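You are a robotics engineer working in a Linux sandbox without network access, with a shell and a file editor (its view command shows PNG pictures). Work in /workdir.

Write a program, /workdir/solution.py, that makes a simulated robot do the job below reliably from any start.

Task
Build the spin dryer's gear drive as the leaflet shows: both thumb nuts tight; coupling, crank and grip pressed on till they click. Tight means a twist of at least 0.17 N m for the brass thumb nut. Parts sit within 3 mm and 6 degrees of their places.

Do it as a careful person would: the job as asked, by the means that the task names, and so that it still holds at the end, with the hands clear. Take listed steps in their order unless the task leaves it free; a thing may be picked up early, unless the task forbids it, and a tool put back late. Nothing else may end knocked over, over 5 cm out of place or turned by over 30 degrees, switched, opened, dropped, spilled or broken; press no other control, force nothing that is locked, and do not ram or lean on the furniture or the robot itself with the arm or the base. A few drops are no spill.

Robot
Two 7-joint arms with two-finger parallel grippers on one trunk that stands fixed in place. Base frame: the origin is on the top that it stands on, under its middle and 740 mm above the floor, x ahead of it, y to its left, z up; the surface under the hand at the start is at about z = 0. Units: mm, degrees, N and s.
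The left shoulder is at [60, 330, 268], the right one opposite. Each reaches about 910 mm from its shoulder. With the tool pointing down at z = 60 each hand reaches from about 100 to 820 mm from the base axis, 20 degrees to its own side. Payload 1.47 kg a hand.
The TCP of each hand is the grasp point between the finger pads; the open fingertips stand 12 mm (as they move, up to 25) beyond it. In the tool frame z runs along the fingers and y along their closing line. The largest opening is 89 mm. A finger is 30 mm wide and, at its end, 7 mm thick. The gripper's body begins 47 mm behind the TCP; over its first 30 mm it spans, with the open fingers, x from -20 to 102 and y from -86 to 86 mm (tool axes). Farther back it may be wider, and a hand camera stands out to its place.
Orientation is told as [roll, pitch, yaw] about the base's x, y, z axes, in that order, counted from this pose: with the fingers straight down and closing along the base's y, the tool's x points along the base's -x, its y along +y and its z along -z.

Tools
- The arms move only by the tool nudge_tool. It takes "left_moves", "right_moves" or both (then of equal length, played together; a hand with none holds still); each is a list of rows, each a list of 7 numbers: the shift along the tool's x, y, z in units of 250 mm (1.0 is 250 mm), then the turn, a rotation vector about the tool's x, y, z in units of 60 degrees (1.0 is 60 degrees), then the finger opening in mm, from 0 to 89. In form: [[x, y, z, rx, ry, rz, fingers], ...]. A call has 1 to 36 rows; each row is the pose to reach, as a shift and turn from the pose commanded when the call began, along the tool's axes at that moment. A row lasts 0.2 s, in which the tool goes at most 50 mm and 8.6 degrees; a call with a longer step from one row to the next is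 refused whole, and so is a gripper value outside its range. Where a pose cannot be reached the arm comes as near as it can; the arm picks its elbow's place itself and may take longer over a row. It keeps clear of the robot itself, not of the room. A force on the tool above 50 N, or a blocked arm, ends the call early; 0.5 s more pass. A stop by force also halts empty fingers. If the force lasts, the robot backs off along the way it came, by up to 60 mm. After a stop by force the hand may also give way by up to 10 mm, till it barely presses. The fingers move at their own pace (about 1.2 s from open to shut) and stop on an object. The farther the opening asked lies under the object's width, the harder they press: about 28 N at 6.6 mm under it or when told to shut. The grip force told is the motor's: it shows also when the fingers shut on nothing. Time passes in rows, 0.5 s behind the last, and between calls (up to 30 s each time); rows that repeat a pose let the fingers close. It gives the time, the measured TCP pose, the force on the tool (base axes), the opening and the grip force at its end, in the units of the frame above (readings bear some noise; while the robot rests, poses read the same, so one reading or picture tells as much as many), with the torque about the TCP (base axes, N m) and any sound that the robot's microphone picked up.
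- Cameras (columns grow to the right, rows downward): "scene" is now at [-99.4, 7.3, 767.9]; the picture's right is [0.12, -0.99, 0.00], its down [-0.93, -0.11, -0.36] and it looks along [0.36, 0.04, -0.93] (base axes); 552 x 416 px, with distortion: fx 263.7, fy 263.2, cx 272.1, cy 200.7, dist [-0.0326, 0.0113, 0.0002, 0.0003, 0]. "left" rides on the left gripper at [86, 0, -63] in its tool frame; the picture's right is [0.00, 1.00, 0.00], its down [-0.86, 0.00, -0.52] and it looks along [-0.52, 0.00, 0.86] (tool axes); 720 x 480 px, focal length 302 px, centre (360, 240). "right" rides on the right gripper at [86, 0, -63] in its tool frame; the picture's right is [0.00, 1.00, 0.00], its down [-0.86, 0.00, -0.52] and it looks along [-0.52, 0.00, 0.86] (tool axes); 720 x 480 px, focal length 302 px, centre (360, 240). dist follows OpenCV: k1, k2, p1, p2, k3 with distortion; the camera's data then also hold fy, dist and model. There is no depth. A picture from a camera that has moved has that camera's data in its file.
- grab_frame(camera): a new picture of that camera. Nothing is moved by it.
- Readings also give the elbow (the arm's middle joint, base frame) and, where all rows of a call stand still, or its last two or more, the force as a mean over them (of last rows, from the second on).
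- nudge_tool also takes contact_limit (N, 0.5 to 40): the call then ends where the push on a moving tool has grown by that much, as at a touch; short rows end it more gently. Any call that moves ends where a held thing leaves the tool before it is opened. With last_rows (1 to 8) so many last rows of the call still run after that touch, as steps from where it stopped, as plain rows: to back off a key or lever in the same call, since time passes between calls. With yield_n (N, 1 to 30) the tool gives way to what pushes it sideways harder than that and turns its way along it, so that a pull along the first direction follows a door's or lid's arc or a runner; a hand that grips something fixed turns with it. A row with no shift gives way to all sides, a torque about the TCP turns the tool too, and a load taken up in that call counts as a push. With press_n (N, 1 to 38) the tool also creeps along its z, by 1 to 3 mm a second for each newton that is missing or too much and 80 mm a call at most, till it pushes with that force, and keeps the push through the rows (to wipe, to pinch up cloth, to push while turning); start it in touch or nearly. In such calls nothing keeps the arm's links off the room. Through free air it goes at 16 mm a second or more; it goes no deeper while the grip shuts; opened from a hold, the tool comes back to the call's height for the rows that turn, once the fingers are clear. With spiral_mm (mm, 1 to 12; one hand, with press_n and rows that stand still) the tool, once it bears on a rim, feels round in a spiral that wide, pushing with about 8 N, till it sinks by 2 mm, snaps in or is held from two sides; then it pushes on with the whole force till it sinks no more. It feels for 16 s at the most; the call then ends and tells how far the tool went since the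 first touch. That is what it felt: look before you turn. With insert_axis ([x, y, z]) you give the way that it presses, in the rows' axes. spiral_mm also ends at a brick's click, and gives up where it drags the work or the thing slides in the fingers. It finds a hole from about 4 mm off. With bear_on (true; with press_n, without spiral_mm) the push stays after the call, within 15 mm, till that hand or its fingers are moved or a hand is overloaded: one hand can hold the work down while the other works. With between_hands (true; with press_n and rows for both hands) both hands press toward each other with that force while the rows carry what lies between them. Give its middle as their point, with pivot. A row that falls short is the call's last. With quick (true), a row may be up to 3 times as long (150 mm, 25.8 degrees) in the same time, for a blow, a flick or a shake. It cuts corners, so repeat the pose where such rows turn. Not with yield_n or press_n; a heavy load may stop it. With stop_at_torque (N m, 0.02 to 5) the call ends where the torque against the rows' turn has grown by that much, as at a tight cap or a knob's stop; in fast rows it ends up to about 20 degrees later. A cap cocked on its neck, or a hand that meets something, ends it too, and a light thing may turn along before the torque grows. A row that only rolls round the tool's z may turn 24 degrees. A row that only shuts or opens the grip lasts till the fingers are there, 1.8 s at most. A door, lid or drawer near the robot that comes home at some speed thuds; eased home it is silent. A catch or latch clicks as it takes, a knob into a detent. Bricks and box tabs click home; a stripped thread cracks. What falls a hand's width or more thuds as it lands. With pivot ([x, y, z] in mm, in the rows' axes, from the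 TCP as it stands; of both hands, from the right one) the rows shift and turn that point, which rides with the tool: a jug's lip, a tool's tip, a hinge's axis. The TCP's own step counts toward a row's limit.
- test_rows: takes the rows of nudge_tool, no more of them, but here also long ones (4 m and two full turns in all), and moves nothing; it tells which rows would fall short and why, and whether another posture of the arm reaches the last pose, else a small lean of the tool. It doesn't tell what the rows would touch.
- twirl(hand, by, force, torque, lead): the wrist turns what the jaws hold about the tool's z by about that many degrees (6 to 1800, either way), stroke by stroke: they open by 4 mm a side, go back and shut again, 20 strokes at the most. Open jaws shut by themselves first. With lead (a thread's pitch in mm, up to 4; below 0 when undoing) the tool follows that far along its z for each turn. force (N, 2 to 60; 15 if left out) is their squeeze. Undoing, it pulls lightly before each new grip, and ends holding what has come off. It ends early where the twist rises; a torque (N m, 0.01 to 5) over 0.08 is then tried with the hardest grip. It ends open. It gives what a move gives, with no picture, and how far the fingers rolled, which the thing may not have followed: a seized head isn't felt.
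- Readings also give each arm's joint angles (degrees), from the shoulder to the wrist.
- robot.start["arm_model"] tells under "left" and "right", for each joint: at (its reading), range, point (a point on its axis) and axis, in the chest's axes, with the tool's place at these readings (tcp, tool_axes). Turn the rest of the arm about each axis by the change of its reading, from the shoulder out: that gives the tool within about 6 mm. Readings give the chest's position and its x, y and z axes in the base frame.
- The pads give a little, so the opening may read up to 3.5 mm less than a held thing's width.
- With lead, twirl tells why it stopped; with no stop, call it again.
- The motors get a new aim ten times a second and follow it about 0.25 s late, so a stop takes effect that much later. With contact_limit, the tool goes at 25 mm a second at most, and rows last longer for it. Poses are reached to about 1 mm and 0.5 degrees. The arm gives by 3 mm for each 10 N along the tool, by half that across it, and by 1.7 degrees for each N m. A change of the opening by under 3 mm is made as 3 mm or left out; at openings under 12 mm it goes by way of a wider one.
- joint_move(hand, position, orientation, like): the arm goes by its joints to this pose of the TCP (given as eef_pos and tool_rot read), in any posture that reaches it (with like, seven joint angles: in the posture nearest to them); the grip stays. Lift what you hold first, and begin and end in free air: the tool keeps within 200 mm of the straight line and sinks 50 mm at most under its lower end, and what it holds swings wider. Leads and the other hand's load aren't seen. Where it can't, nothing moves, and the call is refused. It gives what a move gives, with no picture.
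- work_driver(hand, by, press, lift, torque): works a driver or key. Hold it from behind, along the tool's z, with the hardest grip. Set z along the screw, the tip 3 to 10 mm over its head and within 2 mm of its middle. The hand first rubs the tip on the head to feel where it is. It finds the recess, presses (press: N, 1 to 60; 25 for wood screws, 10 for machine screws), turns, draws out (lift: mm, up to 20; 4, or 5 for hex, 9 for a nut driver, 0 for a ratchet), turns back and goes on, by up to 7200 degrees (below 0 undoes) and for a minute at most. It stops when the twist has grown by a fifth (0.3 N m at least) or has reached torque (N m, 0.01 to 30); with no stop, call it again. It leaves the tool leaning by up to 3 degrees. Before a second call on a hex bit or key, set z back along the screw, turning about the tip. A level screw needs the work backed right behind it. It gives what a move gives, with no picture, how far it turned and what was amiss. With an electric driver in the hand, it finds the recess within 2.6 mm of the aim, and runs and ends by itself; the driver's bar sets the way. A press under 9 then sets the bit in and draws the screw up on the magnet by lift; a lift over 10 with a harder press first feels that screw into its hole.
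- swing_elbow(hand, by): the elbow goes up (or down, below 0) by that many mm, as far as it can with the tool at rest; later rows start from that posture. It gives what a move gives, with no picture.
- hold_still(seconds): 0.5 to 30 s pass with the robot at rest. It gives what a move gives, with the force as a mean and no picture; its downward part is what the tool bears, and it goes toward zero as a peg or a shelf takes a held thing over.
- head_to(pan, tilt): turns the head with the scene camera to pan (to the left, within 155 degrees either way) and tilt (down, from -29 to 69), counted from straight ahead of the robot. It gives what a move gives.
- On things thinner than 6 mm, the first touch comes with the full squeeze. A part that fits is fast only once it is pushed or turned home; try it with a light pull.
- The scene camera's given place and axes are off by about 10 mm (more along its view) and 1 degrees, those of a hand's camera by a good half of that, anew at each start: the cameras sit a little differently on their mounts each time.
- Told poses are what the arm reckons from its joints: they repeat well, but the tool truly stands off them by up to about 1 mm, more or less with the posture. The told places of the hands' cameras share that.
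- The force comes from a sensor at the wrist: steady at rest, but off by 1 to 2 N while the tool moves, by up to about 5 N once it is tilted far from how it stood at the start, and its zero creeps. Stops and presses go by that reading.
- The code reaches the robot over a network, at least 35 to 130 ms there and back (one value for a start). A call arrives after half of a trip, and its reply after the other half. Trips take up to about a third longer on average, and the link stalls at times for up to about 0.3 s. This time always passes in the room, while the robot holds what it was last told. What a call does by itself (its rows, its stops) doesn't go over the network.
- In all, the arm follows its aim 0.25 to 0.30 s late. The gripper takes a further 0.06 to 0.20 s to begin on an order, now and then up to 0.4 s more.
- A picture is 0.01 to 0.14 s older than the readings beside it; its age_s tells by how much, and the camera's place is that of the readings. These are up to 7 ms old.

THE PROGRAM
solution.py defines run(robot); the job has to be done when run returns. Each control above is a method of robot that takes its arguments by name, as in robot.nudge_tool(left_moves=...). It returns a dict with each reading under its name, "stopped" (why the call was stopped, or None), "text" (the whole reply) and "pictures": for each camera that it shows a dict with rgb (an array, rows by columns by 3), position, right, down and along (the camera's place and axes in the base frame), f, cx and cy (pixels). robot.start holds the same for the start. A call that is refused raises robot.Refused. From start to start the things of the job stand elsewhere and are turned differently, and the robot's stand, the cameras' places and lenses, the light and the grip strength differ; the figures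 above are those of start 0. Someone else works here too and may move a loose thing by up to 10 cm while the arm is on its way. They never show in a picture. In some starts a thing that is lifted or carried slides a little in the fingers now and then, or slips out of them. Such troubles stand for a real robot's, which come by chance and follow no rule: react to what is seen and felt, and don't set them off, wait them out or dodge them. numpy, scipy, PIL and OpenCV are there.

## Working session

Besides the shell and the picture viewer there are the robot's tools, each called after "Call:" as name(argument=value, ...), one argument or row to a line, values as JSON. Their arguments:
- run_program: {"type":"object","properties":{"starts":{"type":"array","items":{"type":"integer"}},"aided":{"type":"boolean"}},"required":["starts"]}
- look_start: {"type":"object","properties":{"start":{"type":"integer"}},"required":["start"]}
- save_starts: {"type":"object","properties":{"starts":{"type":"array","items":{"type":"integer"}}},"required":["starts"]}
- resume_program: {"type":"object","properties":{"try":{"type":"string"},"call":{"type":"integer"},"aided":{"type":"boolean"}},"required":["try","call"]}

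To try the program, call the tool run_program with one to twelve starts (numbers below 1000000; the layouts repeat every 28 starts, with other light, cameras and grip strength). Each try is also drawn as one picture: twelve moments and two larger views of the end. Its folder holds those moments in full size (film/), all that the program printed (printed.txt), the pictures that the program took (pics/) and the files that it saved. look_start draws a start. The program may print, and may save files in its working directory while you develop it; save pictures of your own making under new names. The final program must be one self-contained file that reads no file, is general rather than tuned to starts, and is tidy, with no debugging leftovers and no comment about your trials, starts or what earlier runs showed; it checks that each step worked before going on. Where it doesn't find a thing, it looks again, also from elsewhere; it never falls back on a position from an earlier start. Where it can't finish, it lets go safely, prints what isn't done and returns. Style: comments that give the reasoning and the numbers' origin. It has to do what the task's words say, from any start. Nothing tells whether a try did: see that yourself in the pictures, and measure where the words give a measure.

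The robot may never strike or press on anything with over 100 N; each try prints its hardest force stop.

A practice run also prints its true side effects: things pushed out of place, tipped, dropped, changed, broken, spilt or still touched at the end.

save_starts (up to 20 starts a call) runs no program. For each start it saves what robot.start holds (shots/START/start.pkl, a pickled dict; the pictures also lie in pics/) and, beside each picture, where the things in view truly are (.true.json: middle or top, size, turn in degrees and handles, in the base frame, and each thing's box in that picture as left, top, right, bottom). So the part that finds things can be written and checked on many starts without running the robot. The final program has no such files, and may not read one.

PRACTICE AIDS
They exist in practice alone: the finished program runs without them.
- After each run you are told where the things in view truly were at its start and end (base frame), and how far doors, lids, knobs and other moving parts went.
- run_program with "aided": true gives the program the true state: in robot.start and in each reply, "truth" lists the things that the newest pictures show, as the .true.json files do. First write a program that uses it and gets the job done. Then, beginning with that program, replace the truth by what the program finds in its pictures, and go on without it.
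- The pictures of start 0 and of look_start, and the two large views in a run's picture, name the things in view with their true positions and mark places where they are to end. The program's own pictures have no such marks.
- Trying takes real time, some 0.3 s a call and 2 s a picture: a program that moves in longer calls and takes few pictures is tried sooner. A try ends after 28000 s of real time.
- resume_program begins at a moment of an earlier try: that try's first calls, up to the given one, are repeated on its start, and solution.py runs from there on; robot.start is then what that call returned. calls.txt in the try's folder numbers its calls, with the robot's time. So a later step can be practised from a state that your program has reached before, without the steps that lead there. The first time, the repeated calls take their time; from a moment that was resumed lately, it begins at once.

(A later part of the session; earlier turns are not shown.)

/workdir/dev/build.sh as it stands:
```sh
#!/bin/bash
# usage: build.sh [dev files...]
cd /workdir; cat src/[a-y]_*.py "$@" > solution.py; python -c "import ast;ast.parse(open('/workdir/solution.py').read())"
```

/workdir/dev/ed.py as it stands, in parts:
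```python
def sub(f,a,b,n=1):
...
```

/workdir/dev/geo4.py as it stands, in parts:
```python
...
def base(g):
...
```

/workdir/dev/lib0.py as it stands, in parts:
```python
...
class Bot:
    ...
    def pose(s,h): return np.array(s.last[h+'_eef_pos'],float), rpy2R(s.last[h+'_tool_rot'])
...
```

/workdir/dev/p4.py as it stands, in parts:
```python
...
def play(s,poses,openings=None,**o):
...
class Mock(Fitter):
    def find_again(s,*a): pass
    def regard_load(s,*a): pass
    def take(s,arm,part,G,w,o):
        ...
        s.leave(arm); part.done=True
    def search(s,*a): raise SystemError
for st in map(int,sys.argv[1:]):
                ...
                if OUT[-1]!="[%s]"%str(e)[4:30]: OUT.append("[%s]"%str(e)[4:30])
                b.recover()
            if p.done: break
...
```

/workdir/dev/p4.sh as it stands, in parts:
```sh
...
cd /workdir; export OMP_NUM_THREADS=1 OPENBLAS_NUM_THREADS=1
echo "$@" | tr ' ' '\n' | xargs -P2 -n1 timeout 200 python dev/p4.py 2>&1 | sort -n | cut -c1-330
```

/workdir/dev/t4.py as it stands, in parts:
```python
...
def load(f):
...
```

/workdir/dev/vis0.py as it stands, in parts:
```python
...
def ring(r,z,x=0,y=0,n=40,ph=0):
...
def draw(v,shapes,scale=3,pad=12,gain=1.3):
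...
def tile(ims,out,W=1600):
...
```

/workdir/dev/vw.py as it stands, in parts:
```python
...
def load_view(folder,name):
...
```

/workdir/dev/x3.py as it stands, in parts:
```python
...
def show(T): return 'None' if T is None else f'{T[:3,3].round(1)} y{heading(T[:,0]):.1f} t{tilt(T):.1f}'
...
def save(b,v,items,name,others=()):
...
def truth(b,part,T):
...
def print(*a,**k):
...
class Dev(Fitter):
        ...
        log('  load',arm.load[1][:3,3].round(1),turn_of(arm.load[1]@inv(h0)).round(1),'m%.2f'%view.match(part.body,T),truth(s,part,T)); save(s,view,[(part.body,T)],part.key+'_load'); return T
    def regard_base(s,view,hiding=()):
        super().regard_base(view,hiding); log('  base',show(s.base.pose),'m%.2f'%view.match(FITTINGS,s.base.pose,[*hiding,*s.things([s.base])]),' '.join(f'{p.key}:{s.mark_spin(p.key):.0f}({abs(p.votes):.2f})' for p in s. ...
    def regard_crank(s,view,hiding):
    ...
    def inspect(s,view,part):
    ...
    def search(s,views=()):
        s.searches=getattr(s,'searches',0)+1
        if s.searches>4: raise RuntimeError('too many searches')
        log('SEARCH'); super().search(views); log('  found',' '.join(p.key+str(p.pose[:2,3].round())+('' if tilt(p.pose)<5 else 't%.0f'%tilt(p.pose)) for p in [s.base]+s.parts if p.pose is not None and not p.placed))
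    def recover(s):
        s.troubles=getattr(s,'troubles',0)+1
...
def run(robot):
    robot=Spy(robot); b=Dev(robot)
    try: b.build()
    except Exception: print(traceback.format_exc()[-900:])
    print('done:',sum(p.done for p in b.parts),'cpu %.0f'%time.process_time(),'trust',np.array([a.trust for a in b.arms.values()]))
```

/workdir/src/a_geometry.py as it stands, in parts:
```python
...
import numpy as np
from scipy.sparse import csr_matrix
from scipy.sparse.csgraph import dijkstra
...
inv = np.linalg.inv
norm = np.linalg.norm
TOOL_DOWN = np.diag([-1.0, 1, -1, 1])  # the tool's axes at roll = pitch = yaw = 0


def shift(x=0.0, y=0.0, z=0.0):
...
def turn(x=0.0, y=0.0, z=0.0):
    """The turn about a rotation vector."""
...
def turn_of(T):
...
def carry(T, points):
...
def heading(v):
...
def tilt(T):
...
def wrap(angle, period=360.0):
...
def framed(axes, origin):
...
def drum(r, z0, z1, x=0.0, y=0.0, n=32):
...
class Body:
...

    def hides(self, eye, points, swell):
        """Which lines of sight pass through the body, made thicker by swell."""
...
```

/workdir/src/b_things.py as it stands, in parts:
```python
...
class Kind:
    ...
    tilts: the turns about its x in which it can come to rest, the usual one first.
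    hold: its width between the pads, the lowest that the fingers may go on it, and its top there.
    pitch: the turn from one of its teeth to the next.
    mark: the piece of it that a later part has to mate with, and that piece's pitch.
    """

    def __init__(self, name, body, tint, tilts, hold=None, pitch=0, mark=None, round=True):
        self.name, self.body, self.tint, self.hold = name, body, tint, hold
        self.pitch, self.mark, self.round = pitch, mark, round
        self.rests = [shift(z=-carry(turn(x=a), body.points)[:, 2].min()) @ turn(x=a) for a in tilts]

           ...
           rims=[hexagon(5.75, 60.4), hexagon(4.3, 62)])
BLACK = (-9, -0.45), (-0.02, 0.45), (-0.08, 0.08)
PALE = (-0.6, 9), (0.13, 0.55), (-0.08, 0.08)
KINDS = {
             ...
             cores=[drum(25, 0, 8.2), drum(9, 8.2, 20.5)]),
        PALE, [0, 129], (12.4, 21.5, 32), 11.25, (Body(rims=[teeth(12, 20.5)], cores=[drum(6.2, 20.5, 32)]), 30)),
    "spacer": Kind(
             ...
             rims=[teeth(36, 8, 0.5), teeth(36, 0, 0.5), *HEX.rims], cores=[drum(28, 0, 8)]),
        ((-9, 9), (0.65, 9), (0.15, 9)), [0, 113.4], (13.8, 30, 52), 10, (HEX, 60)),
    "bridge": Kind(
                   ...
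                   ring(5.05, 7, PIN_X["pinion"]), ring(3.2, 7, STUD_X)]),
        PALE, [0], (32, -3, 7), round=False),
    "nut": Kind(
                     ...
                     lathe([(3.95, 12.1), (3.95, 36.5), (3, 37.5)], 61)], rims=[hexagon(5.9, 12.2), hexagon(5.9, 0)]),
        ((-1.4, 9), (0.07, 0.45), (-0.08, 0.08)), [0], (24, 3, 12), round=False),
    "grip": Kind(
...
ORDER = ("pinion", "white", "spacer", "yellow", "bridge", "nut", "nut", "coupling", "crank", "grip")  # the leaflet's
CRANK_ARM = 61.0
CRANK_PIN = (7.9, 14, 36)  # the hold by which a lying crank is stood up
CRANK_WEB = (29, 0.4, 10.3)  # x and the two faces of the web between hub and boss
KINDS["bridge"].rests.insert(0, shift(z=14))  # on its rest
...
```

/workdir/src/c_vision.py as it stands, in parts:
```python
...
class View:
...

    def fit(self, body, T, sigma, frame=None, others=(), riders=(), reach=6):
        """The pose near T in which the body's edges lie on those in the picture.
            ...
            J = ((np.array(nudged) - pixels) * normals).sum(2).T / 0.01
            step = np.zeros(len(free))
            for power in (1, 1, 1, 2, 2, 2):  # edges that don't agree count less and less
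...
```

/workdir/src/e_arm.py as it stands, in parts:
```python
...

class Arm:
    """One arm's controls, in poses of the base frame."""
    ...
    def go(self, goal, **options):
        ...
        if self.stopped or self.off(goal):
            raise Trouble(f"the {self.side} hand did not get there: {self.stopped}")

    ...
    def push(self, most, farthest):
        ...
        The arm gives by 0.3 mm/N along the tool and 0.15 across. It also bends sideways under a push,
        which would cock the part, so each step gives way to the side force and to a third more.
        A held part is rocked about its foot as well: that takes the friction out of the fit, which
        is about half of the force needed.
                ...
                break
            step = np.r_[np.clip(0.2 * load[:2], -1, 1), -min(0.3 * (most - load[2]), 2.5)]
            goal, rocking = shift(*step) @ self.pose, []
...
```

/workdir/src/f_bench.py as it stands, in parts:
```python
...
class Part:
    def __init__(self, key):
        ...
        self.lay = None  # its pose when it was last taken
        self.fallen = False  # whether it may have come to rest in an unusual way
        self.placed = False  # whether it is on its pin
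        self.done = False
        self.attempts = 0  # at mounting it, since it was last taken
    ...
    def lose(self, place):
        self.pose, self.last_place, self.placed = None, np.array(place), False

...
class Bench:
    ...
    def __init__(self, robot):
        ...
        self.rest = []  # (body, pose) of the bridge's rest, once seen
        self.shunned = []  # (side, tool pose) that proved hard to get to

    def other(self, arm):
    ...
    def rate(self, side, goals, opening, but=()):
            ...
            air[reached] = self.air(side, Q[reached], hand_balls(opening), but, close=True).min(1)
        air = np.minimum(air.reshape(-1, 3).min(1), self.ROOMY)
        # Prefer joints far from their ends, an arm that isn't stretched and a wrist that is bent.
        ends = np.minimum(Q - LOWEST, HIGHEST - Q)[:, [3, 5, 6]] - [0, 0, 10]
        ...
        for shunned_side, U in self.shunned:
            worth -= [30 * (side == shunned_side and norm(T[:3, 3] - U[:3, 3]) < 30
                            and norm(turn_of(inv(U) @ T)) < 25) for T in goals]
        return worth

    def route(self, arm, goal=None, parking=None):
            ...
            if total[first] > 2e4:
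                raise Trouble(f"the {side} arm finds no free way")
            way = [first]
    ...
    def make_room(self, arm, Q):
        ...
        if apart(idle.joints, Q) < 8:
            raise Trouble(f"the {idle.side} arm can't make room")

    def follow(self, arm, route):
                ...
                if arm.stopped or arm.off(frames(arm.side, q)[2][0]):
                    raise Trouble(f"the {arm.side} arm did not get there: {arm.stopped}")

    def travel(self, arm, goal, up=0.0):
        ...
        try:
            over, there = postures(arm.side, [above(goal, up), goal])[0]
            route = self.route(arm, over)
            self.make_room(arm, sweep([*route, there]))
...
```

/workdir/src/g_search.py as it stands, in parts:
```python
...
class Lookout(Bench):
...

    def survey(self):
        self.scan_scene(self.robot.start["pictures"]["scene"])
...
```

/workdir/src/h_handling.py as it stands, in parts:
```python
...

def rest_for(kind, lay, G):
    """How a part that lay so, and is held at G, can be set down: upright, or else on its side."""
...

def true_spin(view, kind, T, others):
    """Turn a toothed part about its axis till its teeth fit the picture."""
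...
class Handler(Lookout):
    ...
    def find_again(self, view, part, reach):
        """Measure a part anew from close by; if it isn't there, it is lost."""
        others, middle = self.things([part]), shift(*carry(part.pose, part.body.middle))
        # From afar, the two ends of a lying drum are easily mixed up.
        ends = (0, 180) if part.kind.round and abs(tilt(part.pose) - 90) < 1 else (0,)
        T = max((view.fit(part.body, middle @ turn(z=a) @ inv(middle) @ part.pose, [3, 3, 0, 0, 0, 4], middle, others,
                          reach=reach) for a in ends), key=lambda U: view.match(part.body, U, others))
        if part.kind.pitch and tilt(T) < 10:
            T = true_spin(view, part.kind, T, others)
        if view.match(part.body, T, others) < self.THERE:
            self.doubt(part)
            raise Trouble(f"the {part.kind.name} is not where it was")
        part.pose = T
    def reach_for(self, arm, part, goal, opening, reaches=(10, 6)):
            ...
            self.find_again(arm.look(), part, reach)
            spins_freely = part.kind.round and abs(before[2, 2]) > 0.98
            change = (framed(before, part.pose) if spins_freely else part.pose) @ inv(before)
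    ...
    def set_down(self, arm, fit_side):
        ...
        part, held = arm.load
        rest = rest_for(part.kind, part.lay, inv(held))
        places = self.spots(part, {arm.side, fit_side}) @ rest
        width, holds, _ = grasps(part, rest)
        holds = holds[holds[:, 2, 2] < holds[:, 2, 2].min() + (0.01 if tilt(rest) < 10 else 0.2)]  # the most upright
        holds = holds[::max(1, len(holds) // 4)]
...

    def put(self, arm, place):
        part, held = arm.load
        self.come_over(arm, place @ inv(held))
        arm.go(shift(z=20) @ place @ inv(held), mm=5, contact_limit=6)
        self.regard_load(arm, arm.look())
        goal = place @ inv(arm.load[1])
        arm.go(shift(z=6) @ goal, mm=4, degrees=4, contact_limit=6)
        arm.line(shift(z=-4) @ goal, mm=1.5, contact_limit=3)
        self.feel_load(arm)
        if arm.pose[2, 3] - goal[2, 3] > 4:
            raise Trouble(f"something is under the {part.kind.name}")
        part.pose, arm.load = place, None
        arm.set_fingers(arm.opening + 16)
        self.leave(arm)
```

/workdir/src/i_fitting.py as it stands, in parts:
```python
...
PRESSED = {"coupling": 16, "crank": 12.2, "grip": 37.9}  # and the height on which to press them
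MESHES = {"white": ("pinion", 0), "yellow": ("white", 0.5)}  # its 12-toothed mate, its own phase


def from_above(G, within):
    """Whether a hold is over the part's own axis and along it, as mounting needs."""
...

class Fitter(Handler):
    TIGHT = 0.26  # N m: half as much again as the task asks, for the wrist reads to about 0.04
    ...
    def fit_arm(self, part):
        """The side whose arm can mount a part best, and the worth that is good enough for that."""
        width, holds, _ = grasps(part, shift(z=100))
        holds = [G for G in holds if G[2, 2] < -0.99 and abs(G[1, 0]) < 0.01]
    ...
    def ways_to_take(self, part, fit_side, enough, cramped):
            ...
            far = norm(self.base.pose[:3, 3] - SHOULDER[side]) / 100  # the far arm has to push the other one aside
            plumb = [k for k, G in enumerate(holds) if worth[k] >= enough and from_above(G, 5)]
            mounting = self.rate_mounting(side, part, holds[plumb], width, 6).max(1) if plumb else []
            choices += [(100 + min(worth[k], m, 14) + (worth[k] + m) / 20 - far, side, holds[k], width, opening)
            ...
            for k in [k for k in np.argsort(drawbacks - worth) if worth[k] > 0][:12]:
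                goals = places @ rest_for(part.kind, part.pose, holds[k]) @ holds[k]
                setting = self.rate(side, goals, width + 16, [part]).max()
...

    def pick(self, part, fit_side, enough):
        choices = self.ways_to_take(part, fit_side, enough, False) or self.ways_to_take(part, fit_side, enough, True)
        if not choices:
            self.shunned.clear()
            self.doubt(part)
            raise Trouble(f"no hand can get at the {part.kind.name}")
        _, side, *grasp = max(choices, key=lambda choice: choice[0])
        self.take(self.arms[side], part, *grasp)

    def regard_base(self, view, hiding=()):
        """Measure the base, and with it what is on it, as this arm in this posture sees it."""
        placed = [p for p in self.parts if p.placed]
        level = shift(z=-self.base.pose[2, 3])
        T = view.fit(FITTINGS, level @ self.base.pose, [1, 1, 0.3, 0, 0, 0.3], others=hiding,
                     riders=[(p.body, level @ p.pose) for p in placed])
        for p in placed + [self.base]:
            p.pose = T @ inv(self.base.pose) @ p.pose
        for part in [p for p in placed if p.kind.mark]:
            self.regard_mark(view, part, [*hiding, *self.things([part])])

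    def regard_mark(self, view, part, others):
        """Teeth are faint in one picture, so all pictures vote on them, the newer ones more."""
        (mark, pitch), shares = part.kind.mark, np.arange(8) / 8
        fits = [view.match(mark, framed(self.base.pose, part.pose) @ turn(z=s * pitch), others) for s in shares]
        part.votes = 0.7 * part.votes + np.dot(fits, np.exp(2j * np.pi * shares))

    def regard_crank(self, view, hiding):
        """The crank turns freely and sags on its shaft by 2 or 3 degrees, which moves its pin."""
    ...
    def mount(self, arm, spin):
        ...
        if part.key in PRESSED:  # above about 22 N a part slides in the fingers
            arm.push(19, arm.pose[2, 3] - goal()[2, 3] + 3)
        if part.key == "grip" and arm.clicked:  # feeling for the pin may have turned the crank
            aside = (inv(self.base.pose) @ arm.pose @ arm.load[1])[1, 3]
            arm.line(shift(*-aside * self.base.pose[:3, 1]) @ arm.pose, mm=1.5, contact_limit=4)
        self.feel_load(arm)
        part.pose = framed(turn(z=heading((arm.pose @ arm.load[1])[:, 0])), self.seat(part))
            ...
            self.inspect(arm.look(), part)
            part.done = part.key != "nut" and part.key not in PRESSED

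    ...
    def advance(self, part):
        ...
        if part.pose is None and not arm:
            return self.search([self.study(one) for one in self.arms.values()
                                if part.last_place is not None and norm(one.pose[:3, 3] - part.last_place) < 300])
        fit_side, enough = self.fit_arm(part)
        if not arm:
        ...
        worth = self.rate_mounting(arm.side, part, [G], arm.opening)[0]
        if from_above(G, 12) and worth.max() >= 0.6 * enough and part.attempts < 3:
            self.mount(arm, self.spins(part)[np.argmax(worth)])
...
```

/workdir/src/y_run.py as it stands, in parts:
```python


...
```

```bash
cd /workdir && cat > dev/x4.py <<'EOF'

from PIL import Image
def run(robot):
    arm=Arm(robot,'right')
    def look(name):
        r=robot.grab_frame(camera='right'); Image.fromarray(r['pictures']['right']['rgb']).save(name+'.png')
        print(name,[(t['centre'],t['yaw']) for t in r['truth'] if 'bridge p' in t['name']])
    T=shift(368,-303,50)@turn(z=-87)@TOOL_DOWN
    arm.asked=0; arm.line(shift(z=100)@T); arm.line(T,mm=10); look('a')
    arm.line(shift(z=-25)@T,mm=1.5,contact_limit=3); print(arm.pose[:3,3],arm.force)
    for k in range(3):
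        arm.play([shift(x=2*i,y=i*0.5)@arm.pose for i in (1,2,3,4,4,4)],press_n=8); print(arm.pose[:3,3],arm.force)
    arm.line(shift(z=100)@T); look('b')
EOF
dev/build.sh dev/x4.py
```

```text
(no output)
```

Call:
resume_program(
  try="025_start9",
  call=142,
  aided=true,
)

```text
start 9: the program ran to its end; ended at 290 s after 9 calls; force stops 0; side effects: none; picture: runs/027_start9/film.png
truly, at the start (base frame, mm): red pinion middle [262.0, -372.0, 28.0], turned -16.0 degrees; white double gear middle [154.0, -92.0, 16.0], turned -147.0 degrees; black spacer middle [399.0, -270.0, 7.0], turned 6.0 degrees; yellow crank gear middle [321.0, -51.0, 31.0], turned -40.0 degrees; silver bridge plate middle [345.0, -508.0, 18.0], turned -83.0 degrees; brass thumb nut middle [218.0, -322.0, 7.0], turned 52.0 degrees; brass thumb nut middle [251.0, -552.0, 7.0], turned 134.0 degrees; green coupling middle [370.0, -656.0, 8.0], turned 66.0 degrees; grey crank middle [188.0, -406.0, 11.0], turned -138.0 degrees; black crank grip middle [398.0, -346.0, 11.0], turned 108.0 degrees; gear drive leaflet middle [599.0, -296.0, 133.0], turned -74.0 degrees; yellow spares bin middle [516.0, 303.0, 35.0], turned -86.0 degrees
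truly, at the end (base frame, mm): red pinion middle [307.0, -311.0, 40.0], turned 52.0 degrees; white double gear middle [304.0, -278.0, 28.0], turned 87.0 degrees; black spacer middle [300.0, -241.0, 17.0], turned 41.0 degrees; yellow crank gear middle [300.0, -241.0, 54.0], turned 19.0 degrees; silver bridge plate middle [391.0, -290.0, 4.0], turned -84.0 degrees; brass thumb nut middle [218.0, -322.0, 7.0], turned 52.0 degrees; brass thumb nut middle [251.0, -552.0, 7.0], turned 134.0 degrees; green coupling middle [370.0, -656.0, 8.0], turned 66.0 degrees; grey crank middle [188.0, -406.0, 11.0], turned -138.0 degrees; black crank grip middle [424.0, -342.0, 11.0], turned 11.0 degrees; gear drive leaflet middle [599.0, -296.0, 133.0], turned -74.0 degrees; bridge rest middle [346.0, -511.0, 7.0], turned -83.0 degrees
a []
[ 368.4 -302.9   31.4] [ 0.1 -0.2 -0.2]
[ 376.2 -301.3   31.4] [-3.6 -0.5  8.4]
[ 384.4 -299.4   31.2] [-3.1 -0.6  8.4]
[ 392.6 -297.4   31.2] [-3.  -1.7  8.3]
b [([391.0, -290.0, 4.0], -84.0)]
```

```bash
cd /workdir && cat > /tmp/e.py <<'EOF'
exec(open('/workdir/dev/ed.py').read())
sub('src/a_geometry.py','from scipy.sparse import csr_matrix','from scipy.ndimage import map_coordinates, uniform_filter\nfrom scipy.sparse import csr_matrix')
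sub('src/a_geometry.py','''    def hides(self''','''    def filling(self, count):
        """Points spread through the body."""
        points = RANDOM.uniform(self.points.min(0), self.points.max(0), (30 * count, 3))
        return points[self.distance(points) < 0][:count]

    def flipped(self, T, axis):
        """The pose T, turned by half about one of the body's own axes through its middle."""
        return T @ shift(*self.middle) @ turn(*180 * np.eye(3)[axis]) @ shift(*-self.middle)

    def hides(self''')
sub('src/a_geometry.py','norm = np.linalg.norm\n','norm = np.linalg.norm\nRANDOM = np.random.default_rng(0)\n')
between('src/c_vision.py','    def fit(','            step = np.zeros(len(free))','''    def misfit(self, group, others, width, nudges):
        """For points on the edges of a group: how each small motion moves them, where the picture has them, how clearly."""
        found = [self.contour(b, U, [*others, *group[:k], *group[k + 1:]]) for k, (b, U) in enumerate(group)]
        points, normals = (np.vstack(column) for column in zip(*found))
        if not len(points):
            return np.zeros((0, len(nudges))), [], []
        pixels = self.project(points)
        moves = [((self.project(carry(nudge, points)) - pixels) * normals).sum(1) for nudge in nudges]
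        return np.transpose(moves), *self.edges(pixels, normals, width)

    def fit(self, body, T, sigma, frame=None, others=(), riders=(), reach=6, also=()):
        """The pose near T in which the body's edges lie on those in this picture, and in the views also.

        sigma tells how far it may be shifted and turned along the axes of frame (0: not at all).
        others stand in the way, riders move with it, and reach is the first search width in pixels.
        """
        frame = shift(*T[:3, 3]) if frame is None else frame
        sigma = np.array(sigma, float)
        free = np.nonzero(sigma)[0]
        x = np.zeros(6)

        def motion(x):
            return frame @ shift(*x[:3]) @ turn(*x[3:]) @ inv(frame)

        for width in [w for w in (30, 25, 20, 15, 10, 6, 4, 3, 2, 1.5, 1.5) if w <= reach]:
            now = motion(x)
            group = [(b, now @ U) for b, U in [(body, T), *riders]]
            nudges = [motion(x + 0.01 * np.eye(6)[k]) @ inv(now) for k in free]
            found = [view.misfit(group, others, width, nudges) for view in (self, *also)]
            moves, offset, strength = (np.concatenate(column) for column in zip(*found))
            J = moves / 0.01
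''')
open('/workdir/src/d_room.py','a').write('''

def colour_votes(views, kind, cells, others):
    """For points in space, from 1 if all pictures show the kind's tint there to -1 if none does."""
    votes = 0
    for view in views:
        tint = tinted(view, kind)
        signs = np.float32(2 * tint - 1) * ~view.blind
        for cover in (view.cover([thing]) for thing in others):  # it may be behind them, or look like them
            signs[cover & (~tint | (tint[cover].sum() > 0.4 * cover.sum()))] = 0
        votes += map_coordinates(signs, np.moveaxis(view.project(cells)[..., ::-1], -1, 0), order=1)
    return votes / len(views)


def free_sighting(views, kind, near, others):
    """(score, pose) of a part that may lie anyhow on or against the others, from pictures all round near."""
    body, corner, cell = KINDS[kind].body, np.r_[near[:2] - 160, -4], 4
    cells = corner + cell * np.moveaxis(np.mgrid[:80, :80, :34], 0, -1)
    votes, inside = colour_votes(views, kind, cells, others), body.filling(80) - body.middle
    mass, found = uniform_filter(np.clip(votes - 0.25, 0, 1), int(min(body.radius, 60) / cell) * 2 + 1), []

    def fill(turns, places):
        at = (inside @ turns.swapaxes(-1, -2) + places[..., None, :] - corner) / cell
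        return map_coordinates(votes, np.moveaxis(at, -1, 0), order=1, cval=-1).mean(-1)

    def refined(T, reach):
        T = views[0].fit(body, T, [4, 4, 4, 20, 20, 20], shift(*carry(T, body.middle)), others, reach=reach, also=views[1:])
        edges = np.mean([view.match(body, T, others) for view in views])
        return edges * np.clip(fill(T[:3, :3], carry(T, body.middle)) + 0.3, 0, 1), T

    for _ in range(3):
        peak = cells[np.unravel_index(mass.argmax(), mass.shape)]
        mass[norm(cells - peak, axis=-1) < 1.5 * body.radius] = -1
        # Random poses each climb to where the body is best filled with its tint; then the edges decide.
        turns = Rotation.random(300, RANDOM).as_matrix()
        places = peak + RANDOM.normal(0, body.radius / 6, (300, 3))
        fills = fill(turns, places)
        for stride in np.geomspace(body.radius / 4, 0.7, 80):
            new_turns = Rotation.from_rotvec(RANDOM.normal(0, stride / body.radius, (300, 3))).as_matrix() @ turns
            new_places = places + RANDOM.normal(0, stride / 2, (300, 3))
            new_fills = fill(new_turns, new_places)
            k = new_fills > fills
            turns[k], places[k], fills[k] = new_turns[k], new_places[k], new_fills[k]
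        for k in [k for k in np.argsort(-fills)[:16] if fills[k] > 0.2]:
            T = shift(*places[k])
            T[:3, :3] = turns[k]
            found.append(refined(T @ shift(*-body.middle), 6))
    found.sort(key=lambda one: -one[0])
    found += [refined(U, 4) for _, T in found[:3] for U in [T] + [body.flipped(T, axis) for axis in range(3)]]
    return max(found, key=lambda one: one[0], default=(0, None))
''')
# push
sub('src/e_arm.py','''        which would cock the part, so each step gives way to the side force and to a third more.
''','''        which would cock the part or turn the crank, so each step gives way to the side force and
        takes back half of the drift.
''')
sub('src/e_arm.py','np.clip(0.2 * load[:2], -1, 1)','np.clip(0.2 * load[:2] + (start - self.pose)[:2, 3] / 2, -1.5, 1.5)')
sub('src/i_fitting.py','''            arm.push(19, arm.pose[2, 3] - goal()[2, 3] + 3)
        if part.key == "grip" and arm.clicked:  # feeling for the pin may have turned the crank
            aside = (inv(self.base.pose) @ arm.pose @ arm.load[1])[1, 3]
            arm.line(shift(*-aside * self.base.pose[:3, 1]) @ arm.pose, mm=1.5, contact_limit=4)
''','''            arm.push(19, arm.pose[2, 3] - goal()[2, 3] + 8)
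''')
# rate
sub('src/f_bench.py','''        air = np.minimum(air.reshape(-1, 3).min(1), self.ROOMY)
''','''            # The robot keeps its hand, taken as wide open, 20 mm off its columns.
            middles, radii = arm_balls(side, Q[reached], hand_balls(89))
            for column in COLUMNS.values():
                gaps = column.distance(middles[:, WRIST].reshape(-1, 3)).reshape(len(middles), -1) - radii[WRIST]
                air[reached] = np.minimum(air[reached], 2 * (gaps.min(1) - 20))
        air = np.minimum(air.reshape(-1, 3).min(1), self.ROOMY)
''')
sub('src/f_bench.py','''            worth -= [30 * (side == shunned_side and norm(T[:3, 3] - U[:3, 3]) < 30
                            and norm(turn_of(inv(U) @ T)) < 25) for T in goals]
''','''            alike = [side == shunned_side and norm(T[:3, 3] - U[:3, 3]) < 30 and norm(turn_of(inv(U) @ T)) < 35
                     for T in goals]
            worth = np.where(alike, 0.2 * worth - 1, worth)
''')
sub('src/f_bench.py','''        self.fallen = False  # whether it may have come to rest in an unusual way
''','''        self.fallen = False  # whether it may have come to rest in an unusual way
        self.circled = False  # whether it has been looked for from all round its last place
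''')
sub('src/f_bench.py','self.pose, self.last_place, self.placed = None, np.array(place), False','self.pose, self.last_place, self.placed, self.circled = None, np.array(place), False, False')
sub('src/e_arm.py','''class Arm:''','''class Blocked(Trouble):
    """A hand did not get to where it was sent."""


class Arm:''')
sub('src/e_arm.py','raise Trouble(f"the {self.side} hand did not get there: {self.stopped}")','raise Blocked(f"the {self.side} hand did not get there: {self.stopped or \'out of reach\'}")')
sub('src/f_bench.py','raise Trouble(f"the {side} arm finds no free way")','raise Blocked(f"the {side} arm finds no free way")')
sub('src/f_bench.py','''raise Trouble(f"the {idle.side} arm can't make room")''','''raise Blocked(f"the {idle.side} arm can't make room")''')
sub('src/f_bench.py','raise Trouble(f"the {arm.side} arm did not get there: {arm.stopped}")','raise Blocked(f"the {arm.side} arm did not get there: {arm.stopped or \'out of reach\'}")')
between('src/f_bench.py','        try:\n            over, there',None,'''        self.errand = arm.side, goal
        over, there = postures(arm.side, [above(goal, up), goal])[0]
        route = self.route(arm, over)
        self.make_room(arm, sweep([*route, there]))
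        self.follow(arm, route)
''')
sub('src/f_bench.py','''        self.shunned = []  # (side, tool pose) that proved hard to get to
''','''        self.errand = None  # the (side, tool pose) last set out for
        self.shunned = []  # those that proved hard to get to
''')
EOF
python /tmp/e.py
```

```text
(no output)
```

```bash
cd /workdir && cat > /tmp/e.py <<'EOF'
exec(open('/workdir/dev/ed.py').read())
B='src/b_things.py'
sub(B,'''    hold: its width between the pads, the lowest that the fingers may go on it, and its top there.
''','''    hold: its width between the pads, the lowest that the fingers may go on it, and its top there.
    spare_holds: more such, each with its x, that only serve to carry it.
''')
sub(B,'''hold=None, pitch=0, mark=None, round=True):
        self.name, self.body, self.tint, self.hold = name, body, tint, hold
''','''hold=None, pitch=0, mark=None, round=True, spare_holds=()):
        self.name, self.body, self.tint, self.hold, self.spare_holds = name, body, tint, hold, spare_holds
''')
sub(B,'''        self.rests = [shift''','''        self.two_ended = 180 in tilts  # whether it is easily taken to be the other way up
        self.rests = [shift''')
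sub(B,'cores=[drum(6.2, 20.5, 32)]), 30)),','cores=[drum(6.2, 20.5, 32)]), 30),\n        spare_holds=[(51, 0, 8.2, 0)]),')
sub(B,'(HEX, 60)),','(HEX, 60), spare_holds=[(57, 0, 8, 0)]),')
sub(B,'PALE, [0], (32, -3, 7), round=False),','PALE, [0], (32, -3, 7), round=False, spare_holds=[(32, -3, 7, x) for x in (-55, -22, 22, 55)]),')
sub(B,'[0], (24, 3, 12), round=False),','[0], (24, 3, 12), round=False,\n        spare_holds=[(7.9, 14, 36, CRANK_ARM)]),  # its pin, by which it is stood up')
sub(B,'CRANK_ARM = 61.0\nCRANK_PIN = (7.9, 14, 36)  # the hold by which a lying crank is stood up\n','')
sub(B,'BLACK = (-9','CRANK_ARM = 61.0\nBLACK = (-9')
between('src/h_handling.py','def rest_for','def true_spin','''def rest_for(kind, G):
    """How a part held at G can be set down: upright, or else on its side with the hand on top."""
    back = -G[:3, 2]
    if back[2] > 0.3:  # the hand would lean by less than 72 degrees
        return np.eye(4)
    # The bridge has no side to lie on; set aslant on an edge, it tips flat.
    sides = [T for T in kind.rests if 10 < tilt(T) < 170] or [shift(z=14) @ turn(x=a) for a in (-60, 60)]
    if kind.round:
        return sides[0] @ turn(z=90 - heading(back))
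    return max(sides, key=lambda T: T[2, :3] @ back)


def finger_corners(width):
    """The middles of the fingers' corners, which are rounded by 4 mm."""
    return box((-12, 12), (-width / 2 - 7, width / 2 + 7), fingertip(width) - np.array([4, 50]))


def grasps(part, lay, width, low, top, at=0.0):
    """For a hold on a part that lies so: its width, the tool poses in the part's frame, and their drawbacks."""
    round, holds, drawbacks = part.kind.round or at == CRANK_ARM, [], []
    if tilt(lay) < 10:
        ways = itertools.product(range(0, 360, 15 if round else 180), (0, -25, 25, -45, 45))
    else:  # the fingers are to close about level
        sides = (0, 180) if abs(lay[2, 1]) < 0.75 else ()
        if round:
            sides = range(0, 360, 30) if tilt(lay) > 170 else heading(lay[2]) + np.array([0, 180])
        ways = [(side, heading((lay @ turn(z=side))[2, [2, 0]]) + lean)
                for side in sides for lean in range(-70, 71, 7)]
    tip, bulk = fingertip(width), hand_balls(width + 16)
    bulk = bulk[bulk[:, 3] > 15]
    slides = box(np.arange(-20, 21), [0], np.arange(-10, 30, 0.5) - tip)
    corners = slides[:, None] + finger_corners(width)
    axis = np.linspace([at, 0, low], [at, 0, top], 40)
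    for side, lean in ways:
        F = shift(at, 0, (low + top) / 2) @ turn(z=side) @ turn(y=lean) @ TOOL_DOWN
        rest = rest_for(part.kind, F)
        # Slide the fingers in their plane till the pads cover the most of the hold's length.
        free = np.all([carry(T @ F, corners)[..., 2].min(1) >= 5.5 for T in (lay, rest)], axis=0)
        if tilt(rest) < 10 or part.kind.pitch or at:  # keep off the gear or the crank's arm
            free &= carry(F, corners)[..., 2].min(1) > low + 3.99
        x, _, z = np.moveaxis(carry(inv(F), axis) - slides[:, None], -1, 0)
        cover = ((abs(x) < 12) & (z < tip - 2) & (z > tip - 45)).mean(1) * free
        k = np.argmax(cover - 0.005 * abs(slides[:, 0]))
        off_top = all((carry(T @ F @ shift(*slides[k]), bulk[:, :3])[:, 2] > bulk[:, 3] + 3).all() for T in (lay, rest))
        # Beside the white gear, the spacer has to be held by the pads' edge.
        for aside in (0, -7, 7) if part.key == "spacer" and lean == 0 else (0,):
            if cover[k] > 0.2 and off_top:
                holds.append(F @ shift(*slides[k]) @ shift(aside))
                stays_lying = 10 < tilt(lay) < 170 and tilt(rest) > 10
                drawbacks.append(6 * (1 - cover[k]) + min(abs(wrap(lean)), 60) / 30 + 16 * stays_lying)
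    return width, np.reshape(holds, (-1, 4, 4)), np.array(drawbacks)


def endwise_grasps(part, lay):
    """The same with the fingers closing along a lying part's axis; they serve to lay it down elsewhere."""
    x, low, top = CRANK_WEB if part.key == "crank" else (0, 0, part.body.points[:, 2].max())
    width, holds = top - low, []
    for side, lean in itertools.product((-90, 90), (0, -25, 25)):
        G = shift(x, 0, (low + top) / 2) @ turn(z=heading(lay[2]) + lean) @ turn(y=-90) @ turn(z=side)
        to_top = (carry(lay @ G, finger_corners(width))[:, 2].min() - 5.5) / -(lay @ G)[2, 2]
        holds.append(G @ shift(z=min(to_top, 10 - fingertip(width))))
    return width, np.array(holds), np.array([18, 20, 20] * 2)


def all_grasps(part, cramped):
    """Every family of grasps for a part as it lies; where it is cramped, also with the pads' edges."""
    kind, families = part.kind, []
    spare = kind.spare_holds if cramped or part.fallen or part.key == "crank" else ()
    floor = carry(part.pose, part.body.points)[:, 2].min()  # a fallen part may lie on something flat
    for lay in [part.pose] + [shift(z=-floor) @ part.pose] * bool(part.fallen and floor > 3):
        families += [grasps(part, lay, *hold) for hold in (kind.hold, *spare)]
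        if abs(tilt(lay) - 90) < 45 and not kind.pitch % 120:
            families.append(endwise_grasps(part, lay))
    return [(width, holds @ shift(aside), drawbacks + abs(aside) / 2)
            for width, holds, drawbacks in families if len(holds) for aside in ((0, -7, 7) if cramped else (0,))]


def mouth_agrees(view, T):
    """1 if the grip's end that faces the camera bears its pose out, -1 if not: only its foot has a dark hole."""
    eye, length = carry(inv(T), view.eye), KINDS["grip"].body.points[:, 2].max()
    end = np.clip(eye[2], 0, length)
    if abs(eye[2] - end) < 0.2 * norm(eye):  # neither end faces it
        return 0
    hole, face = (np.array([view.colours(view.project(carry(T, ring(r, end + z)))[None]).mean() for z in range(-3, 4)])
                  for r in (2, 6.5))
    return 1 if ((hole / face).min() < 0.65) == (end == 0) else -1


''')
between('src/h_handling.py','        others, middle = self.things([part])','        if part.kind.pitch and tilt(T)','''        others, middle = self.things([part]), shift(*carry(part.pose, part.body.middle))
        guesses, fits = [part.pose], []
        if part.kind.two_ended and (part.fallen or part.key == "grip"):
            guesses.append(part.body.flipped(part.pose, 1))
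        for k, guess in enumerate(guesses):
            T = view.fit(part.body, guess, [3, 3, 0, 0, 0, 4], middle, others, reach=reach)
            mouth = mouth_agrees(view, T) if part.key == "grip" else 0
            fits.append((view.match(part.body, T, others) + 0.3 * mouth - 0.04 * k, T))
        T = max(fits, key=lambda one: one[0])[1]
''')
sub('src/h_handling.py','abs(before[2, 2]) > 0.98','before[2, 2] * part.pose[2, 2] > 0.96')
between('src/h_handling.py','        rest = rest_for(part.kind, part.lay','        holds = holds[holds','''        rest = rest_for(part.kind, inv(held))
        places = self.spots(part, {arm.side, fit_side}) @ rest
        hold = part.kind.spare_holds[0] if part.key == "crank" and tilt(rest) > 10 else part.kind.hold
        width, holds, _ = grasps(part, rest, *hold) if part.key != "bridge" else grasps(part, np.eye(4), *hold)
''')
between('src/h_handling.py','    def put(',None,'''    def put(self, arm, place):
        """Lower the load till it touches. If that is early, it sat otherwise than thought and has to be looked for."""
        part, held = arm.load
        self.come_over(arm, place @ inv(held))
        for up, speed, force in (20, 5, 6), (6, 4, 6), (-8, 1.5, 3):
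            arm.line(shift(z=up) @ place @ inv(arm.load[1]), mm=speed, degrees=4, contact_limit=force)
            self.feel_load(arm)
            if arm.stopped:
                break
            if up == 20:
                self.regard_load(arm, arm.look())
        part.pose = place
        if abs((arm.pose @ arm.load[1] - place)[2, 3]) > 4:
            part.lose(place[:3, 3])
            part.fallen = True
        arm.load = None
        arm.set_fingers(arm.opening + 16)
        self.leave(arm)

    def drag(self, part):
        """Slide a part that no hand can get round out into the open, under the shut fingertips."""
        middles = np.array([lump.mean(0) for lump in part.body.lumps])
        middle = carry(part.pose, middles[norm(middles - part.body.middle, axis=1).argmin()])
        plumb = middle + box([0], [0], np.arange(60))
        top = plumb[part.body.distance(carry(inv(part.pose), plumb)) < 0][-1]
        bulk, things = carry(part.pose, part.body.filling(150)), self.things([part]) + STAND

        def crowding(way):
            gaps = np.min([body.distance(carry(inv(T), bulk + way)) for body, T in things], axis=0)
            return np.exp(-np.minimum(gaps, self.room.distance(bulk + way) - 20).clip(-10) / np.array([[3], [15]])).mean(1)

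        ways = ring(35, 0, n=24)
        costs = [crowding(way)[1] + sum(crowding(way * share)[0] for share in (0.25, 0.5, 0.75, 1)) for way in ways]
        # A leaning hand presses with its corner.
        goals = np.array([shift(*top) @ shift(z=8) @ turn(z=a) @ turn(y=lean) @ TOOL_DOWN
                          @ shift(12 * np.sign(lean), 0, 4 - fingertip(0)) for a in range(0, 360, 20) for lean in (0, -30, 30)])
        choices = [(min(worth, 10) / costs[k] * -T[2, 2], side, T, ways[k]) for k in np.argsort(costs)[:3] for side in self.arms
                   for T, worth in zip(goals, np.minimum(*(self.rate(side, shift(*way) @ shift(z=-4) @ goals, 0, [part])
                                                           for way in (0 * ways[k], ways[k]))))]
        merit, side, goal, way = max(choices, key=lambda choice: choice[0])
        if merit <= 0:
            self.shunned.clear()
            self.doubt(part)
            raise Trouble(f"no hand can get at the {part.kind.name}")
        arm = self.arms[side]
        self.reach_for(arm, part, shift(z=10) @ goal, 0, reaches=[10])
        arm.line(shift(z=-20) @ arm.pose, mm=1.5, contact_limit=2)
        # The fingertips hold better on a part than the part does on the top, where it slides at a third of the push.
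        arm.play([shift(*way * share) @ arm.pose for share in np.linspace(0, 1, 12)], press_n=3)
        part.lose(middle + way)
        part.fallen = True
        self.leave(arm)
''')
F='src/i_fitting.py'
sub(F,'grasps(part, shift(z=100))','grasps(part, shift(z=100), *part.kind.hold)')
sub(F,'rest_for(part.kind, part.pose, holds[k])','rest_for(part.kind, holds[k])')
between(F,'def from_above','class Fitter','''def fit_to_mount(part, G, width, within):
    """Whether the tool at G has a part by its proper hold, and along its axis to within that angle."""
    return tilt(G) > 180 - within and norm(G[:2, 3]) < 16 and width < part.kind.hold[0] + 5


''')
sub(F,'from_above(G, 5)','fit_to_mount(part, G, width, 5)')
sub(F,'''if worth[k] >= enough and fit_to_mount(part, G, width, 5)]''','''
                     if worth[k] >= enough and fit_to_mount(part, G, width, 5) and tilt(part.pose) < 10]''')
sub(F,'enumerate(holds) \n','enumerate(holds)\n')
sub(F,'if from_above(G, 12) and worth.max() >= 0.6 * enough and part.attempts < 3:','''# A part that lay aslant may have shifted as the fingers shut: it is stood up and taken anew.
        sits_well = fit_to_mount(part, G, arm.opening, 12) and tilt(part.lay) < 10
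        if sits_well and worth.max() >= 0.6 * enough and part.attempts < 2:''')
between(F,'    def pick(','    def regard_base','''    def pick(self, part, fit_side, enough):
        choices = self.ways_to_take(part, fit_side, enough, cramped=False)
        if not choices:
            self.scout()
            choices = self.ways_to_take(part, fit_side, enough, cramped=True)
        if not choices:
            return self.drag(part)
        _, side, *grasp = max(choices, key=lambda choice: choice[0])
        self.take(self.arms[side], part, *grasp)

    def look_for(self, part):
        """Find a lost part. One that fell may lie on anything near, or may have dropped onto its pin."""
        if not part.fallen or part.circled:
            return self.search([self.study(arm) for arm in self.arms.values()
                                if part.last_place is not None and norm(arm.pose[:3, 3] - part.last_place) < 300])
        part.circled = True
        views = self.circle(part.last_place)
        on_top = [T for view in views for _, _, T in self.spot(view, [part])]
        score, T = free_sighting(views, part.key, part.last_place, self.things(), on_top)
        if score < self.SURE:
            return self.search(views)
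        part.pose, on = T, inv(self.seat(part)) @ T
        if norm(on[:2, 3]) < 3 and tilt(on) < 8 and on[2, 3] < SEATS[part.key][3] + 2.5:
            self.inspect(views[-1], part)
            part.done = part.key not in FASTENED

''')
between(F,'''            return self.search([self.study(one)''','        fit_side, enough = self.fit_arm','            return self.look_for(part)\n')
sub(F,'part.done = part.key != "nut" and part.key not in PRESSED','part.done = part.key not in FASTENED')
sub(F,'MESHES = {','FASTENED = ("nut", *PRESSED)\nMESHES = {')
between(F,'    def recover(',None,'''    def aim_crank(self):
        """Turn the crank by its grip till it points over the nut, as in the leaflet."""
        grip, crank = self.part("grip"), self.part("crank")
        width, low, _ = grip.kind.hold
        for _ in range(3):
            goals = [shift(*self.seat(grip)[:3, 3]) @ turn(z=a) @ shift(z=low + 5 + fingertip(width)) @ TOOL_DOWN
                     for a in range(0, 360, 15)]
            arm, goal = self.best_hand(grip, goals, width + 16)
            self.reach_for(arm, grip, goal, width + 16, reaches=[])
            view, before = arm.look(), self.seat(grip)
            self.regard_base(view)
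            self.regard_crank(view, [(grip.body, before)])
            grip.pose, miss = self.seat(grip), wrap(180 - self.spin(crank.pose))
            if abs(miss) < 3:  # half of what the task allows
                return
            arm.go(shift(*(grip.pose - before)[:3, 3]) @ goal, mm=5, contact_limit=6)
            arm.set_fingers(0)
            shaft = self.seat(crank)
            swing = shaft @ turn(z=miss) @ inv(shaft)
            arm.line(framed(arm.pose, swing @ arm.pose), mm=2, contact_limit=8)
            crank.pose, grip.pose = swing @ crank.pose, swing @ grip.pose
            self.leave(arm)

    def attempt(self, step, *arguments):
        """Do a step; if it goes wrong, say why, get the hands clear and return the reason."""
        try:
            step(*arguments)
        except (Trouble, self.robot.Refused) as trouble:
            print(trouble)
            if isinstance(trouble, Blocked) and "held thing" not in str(trouble):
                self.shunned.append(self.errand)
            if step != self.leave:
                for arm in self.arms.values():
                    self.attempt(self.leave, arm)
            return str(trouble)

    def build(self):
        if all(self.attempt(self.survey) for _ in range(2)):
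            return
        for part in self.parts:
            troubles, self.shunned = [], []
            # Give up after 40 steps, or when the same trouble has come six times.
            while not part.done:
                if len(troubles) == 40 or any(troubles.count(one) == 6 for one in troubles if one):
                    return
                troubles.append(self.attempt(self.advance, part))
        if self.attempt(self.aim_crank):
            self.attempt(self.aim_crank)

    def let_go(self):
        """Leave nothing in the hands: failing a better place, a part goes back to where it was taken."""
        for arm in self.arms.values():
            for _ in range(3):
                if arm.load:
                    self.attempt(self.set_down, arm, arm.side)
            if arm.load:
                self.attempt(self.put, arm, arm.load[0].lay)
''')
open('/workdir/src/y_run.py','w').write('''

def run(robot):
    fitter = Fitter(robot)
    fitter.build()
    fitter.let_go()
    undone = [part.kind.name for part in fitter.parts if not part.done]
    print("Not done: " + ", ".join(undone) if undone else "The gear drive is built.")
''')
sub('src/g_search.py','''    def survey(self):''','''    def circle(self, place):
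        """Pictures of a place from up to four sides."""
        poses = [shift(*place[:2], z) @ turn(z=yaw) @ shift(-back) @ TOOL_DOWN
                 for yaw in range(0, 360, 30) for z, back in ((170, 50), (240, 20))]
        choices = [(arm, T, q) for side, arm in self.arms.items()
                   for T, q, worth in zip(poses, postures(side, poses)[0], self.rate(side, poses, 50)) if worth > 10]
        views = []
        while choices and len(views) < 4:
            choices.sort(key=lambda choice: distance(choice[2], choice[0].joints) + choice[1][2, 3])
            arm, T, _ = choices.pop(0)
            try:
                self.travel(arm, T)
            except Trouble:
                continue
            views.append(self.study(arm))
            choices = [choice for choice in choices if choice[1][:3, 0] @ T[:3, 0] < 0.3]
        if len(views) < 2:
            raise Trouble("there is no room to look from several sides")
        return views

    def survey(self):''')
sub('src/d_room.py','''def free_sighting(views, kind, near, others):
    """(score, pose) of a part that may lie anyhow on or against the others, from pictures all round near."""''','''def free_sighting(views, kind, near, others, on_top):
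    """(score, pose) of a part that may lie anyhow on or against the others, from pictures all round near.

    on_top are sightings of it at rest on the top, which are taken if they fit about as well.
    """''')
between('src/d_room.py','    def refined(T, reach)','    for _ in range(3):\n        peak','''    def refined(T, reach, sigma=(4, 4, 4, 20, 20, 20), odds=1.0):
        T = views[0].fit(body, T, sigma, shift(*carry(T, body.middle)), others, reach=reach, also=views[1:])
        edges = np.mean([view.match(body, T, others) for view in views])
        return odds * edges * np.clip(fill(T[:3, :3], carry(T, body.middle)) + 0.3, 0, 1), T

''')
sub('src/d_room.py','''    return max(found, key=lambda one: one[0], default''','''    found += [refined(T, 6, (4, 4, 0, 0, 0, 10), odds=1.15) for T in on_top]
    return max(found, key=lambda one: one[0], default''')
X='dev/x3.py'
between(X,'    def recover(s):','def run(robot)','''    def attempt(s,step,*a):
        r=super().attempt(step,*a); s.troubles=getattr(s,'troubles',0)+bool(r)
        if s.troubles>CAP: raise RuntimeError('too many troubles')
        return r
    def drag(s,part): log('DRAG',part.key); super().drag(part)
    def aim_crank(s): log('AIM'); super().aim_crank()
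    def circle(s,place):
        log('CIRCLE',place.round()); views=super().circle(place); s.circ=(views,place,s.things()); return views
_fs=free_sighting
def free_sighting(views,kind,near,others,on_top):
    t0=time.process_time(); score,T=_fs(views,kind,near,others,on_top); b=BENCH[0]; part=b.part(kind)
    log('  FREE',kind,'%.2f'%score,show(T),'on base',show(None if T is None else inv(b.base.pose)@T),truth(b,part,T),'%.0fs'%(time.process_time()-t0))
    name=f'{b.robot.n:03d}_{kind}_free'
    pickle.dump(dict(views=[(cv2.imencode('.png',v.rgb)[1],v.pose,v.tool,v.f,v.centre,np.packbits(v.blind),np.packbits(v.top)) for v in views],kind=kind,near=near,on_top=on_top,T=T,truth=b.robot.truth,
        things=[(p.key,p.pose) for p in [b.base]+b.parts if p.pose is not None]+[('rest',U) for _,U in b.rest]),open(name+'.pkl','wb'))
    if T is not None: tile([draw(v,[(part.body,T)],2,40,others=others) for v in views],name+'.png')
    return score,T
BENCH=[]; CAP=14
''')
sub(X,'if s.searches>4','if s.searches>CAP-5')
sub(X,'b=Dev(robot)','b=Dev(robot); BENCH.append(b)')
sub(X,'try: b.build()','try: b.build(); b.let_go()')
sub(X,'traceback.format_exc()[-900:]',"'\\n'.join(l for l in traceback.format_exc().split('\\n') if '^^' not in l)[-500:]")
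sub('dev/p4.py','b.recover()','b.shunned.append(b.errand); [b.leave(a) for a in b.arms.values()]')
sub('dev/p4.py','    def search(s,*a)','    def scout(s): pass\n    def drag(s,p): raise Trouble("    DRAG")\n    def search(s,*a)')
sub('dev/p4.py','    def regard_load','    def put(s,arm,place): part,h=arm.load; s.come_over(arm,place@inv(h)); arm.go(place@inv(h)); part.pose=place; arm.load=None; s.leave(arm)\n    def regard_load')
EOF
python /tmp/e.py && cat > dev/g2.py <<'EOF'
exec(open('/workdir/dev/vw.py').read())
for f in ('025_start11','025_start12','025_start5','025_start4'):
    for p in sorted(glob.glob(f'runs/{f}/*_grip_seen.pkl'))[:7]:
        n=p.split('/')[-1][:-4]; v,d=load_view(f,n); T=d['items'][0]; b=KINDS['grip'].body; o=[]
        for U in (T,b.flipped(T,1)):
            U=v.fit(b,U,[3,3,0,0,0,4],shift(*carry(U,b.middle)),reach=6); o.append((round(v.match(b,U),2),mouth_agrees(v,U)))
        print(f[-2:],n[:3],o,end=' | ')
    print()
EOF
python dev/g2.py; dev/p4.sh 10 11
```

```text
11 326 [(0.61, -1), (0.6, 1)] | 11 328 [(0.47, -1), (0.38, 1)] | 11 345 [(0.96, -1), (0.68, 1)] | 11 347 [(0.72, -1), (0.45, 1)] | 11 397 [(0.94, -1), (0.68, 1)] | 11 399 [(0.67, -1), (0.48, 1)] | 
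12 342 [(0.85, -1), (0.77, 1)] | 12 344 [(0.81, -1), (0.64, 1)] | 12 363 [(0.8, -1), (0.73, 1)] | 12 365 [(0.55, -1), (0.63, 1)] | 12 403 [(0.78, -1), (0.77, 1)] | 12 405 [(0.49, -1), (0.69, 1)] | 
t5 348 [(0.55, -1), (0.51, 1)] | t5 352 [(0.64, 1), (0.59, -1)] | t5 356 [(0.56, 1), (0.51, -1)] | t5 358 [(0.49, -1), (0.43, 1)] | t5 362 [(0.64, 1), (0.6, -1)] | t5 366 [(0.57, 1), (0.53, -1)] | t5 368 [(0.48, -1), (0.42, 1)] | 
t4 325 [(0.75, 0), (0.67, 0)] | t4 329 [(0.73, 0), (0.57, 0)] | t4 331 [(0.78, 0), (0.53, 0)] | t4 345 [(0.72, -1), (0.59, -1)] | t4 347 [(0.64, 1), (0.49, -1)] | t4 366 [(0.89, 1), (0.44, -1)] | t4 368 [(0.76, -1), (0.36, 1)] | 
10 |pi r26 M16 |wh r26 M18 |sp l14 M9 |ye r26 M21 |br l26 M21 |nu r18 M14 s168 |nu l18 M16 s168 |co [DRAG] FAIL |cr l14/69 [right arm finds no free wa] l14 M25 |gr r26/111 r25/41 r26 M26 51s
11 |pi r14 M16 |wh l24 M19 |sp l19 M15 |ye r19 M18 |br r14 M16 |nu r14/25 r13 M13 s168 |nu r11 M11 s168 |co r11 M17 |cr r11/55 r12 M19 |gr r3/62 r20 M23 26s
```

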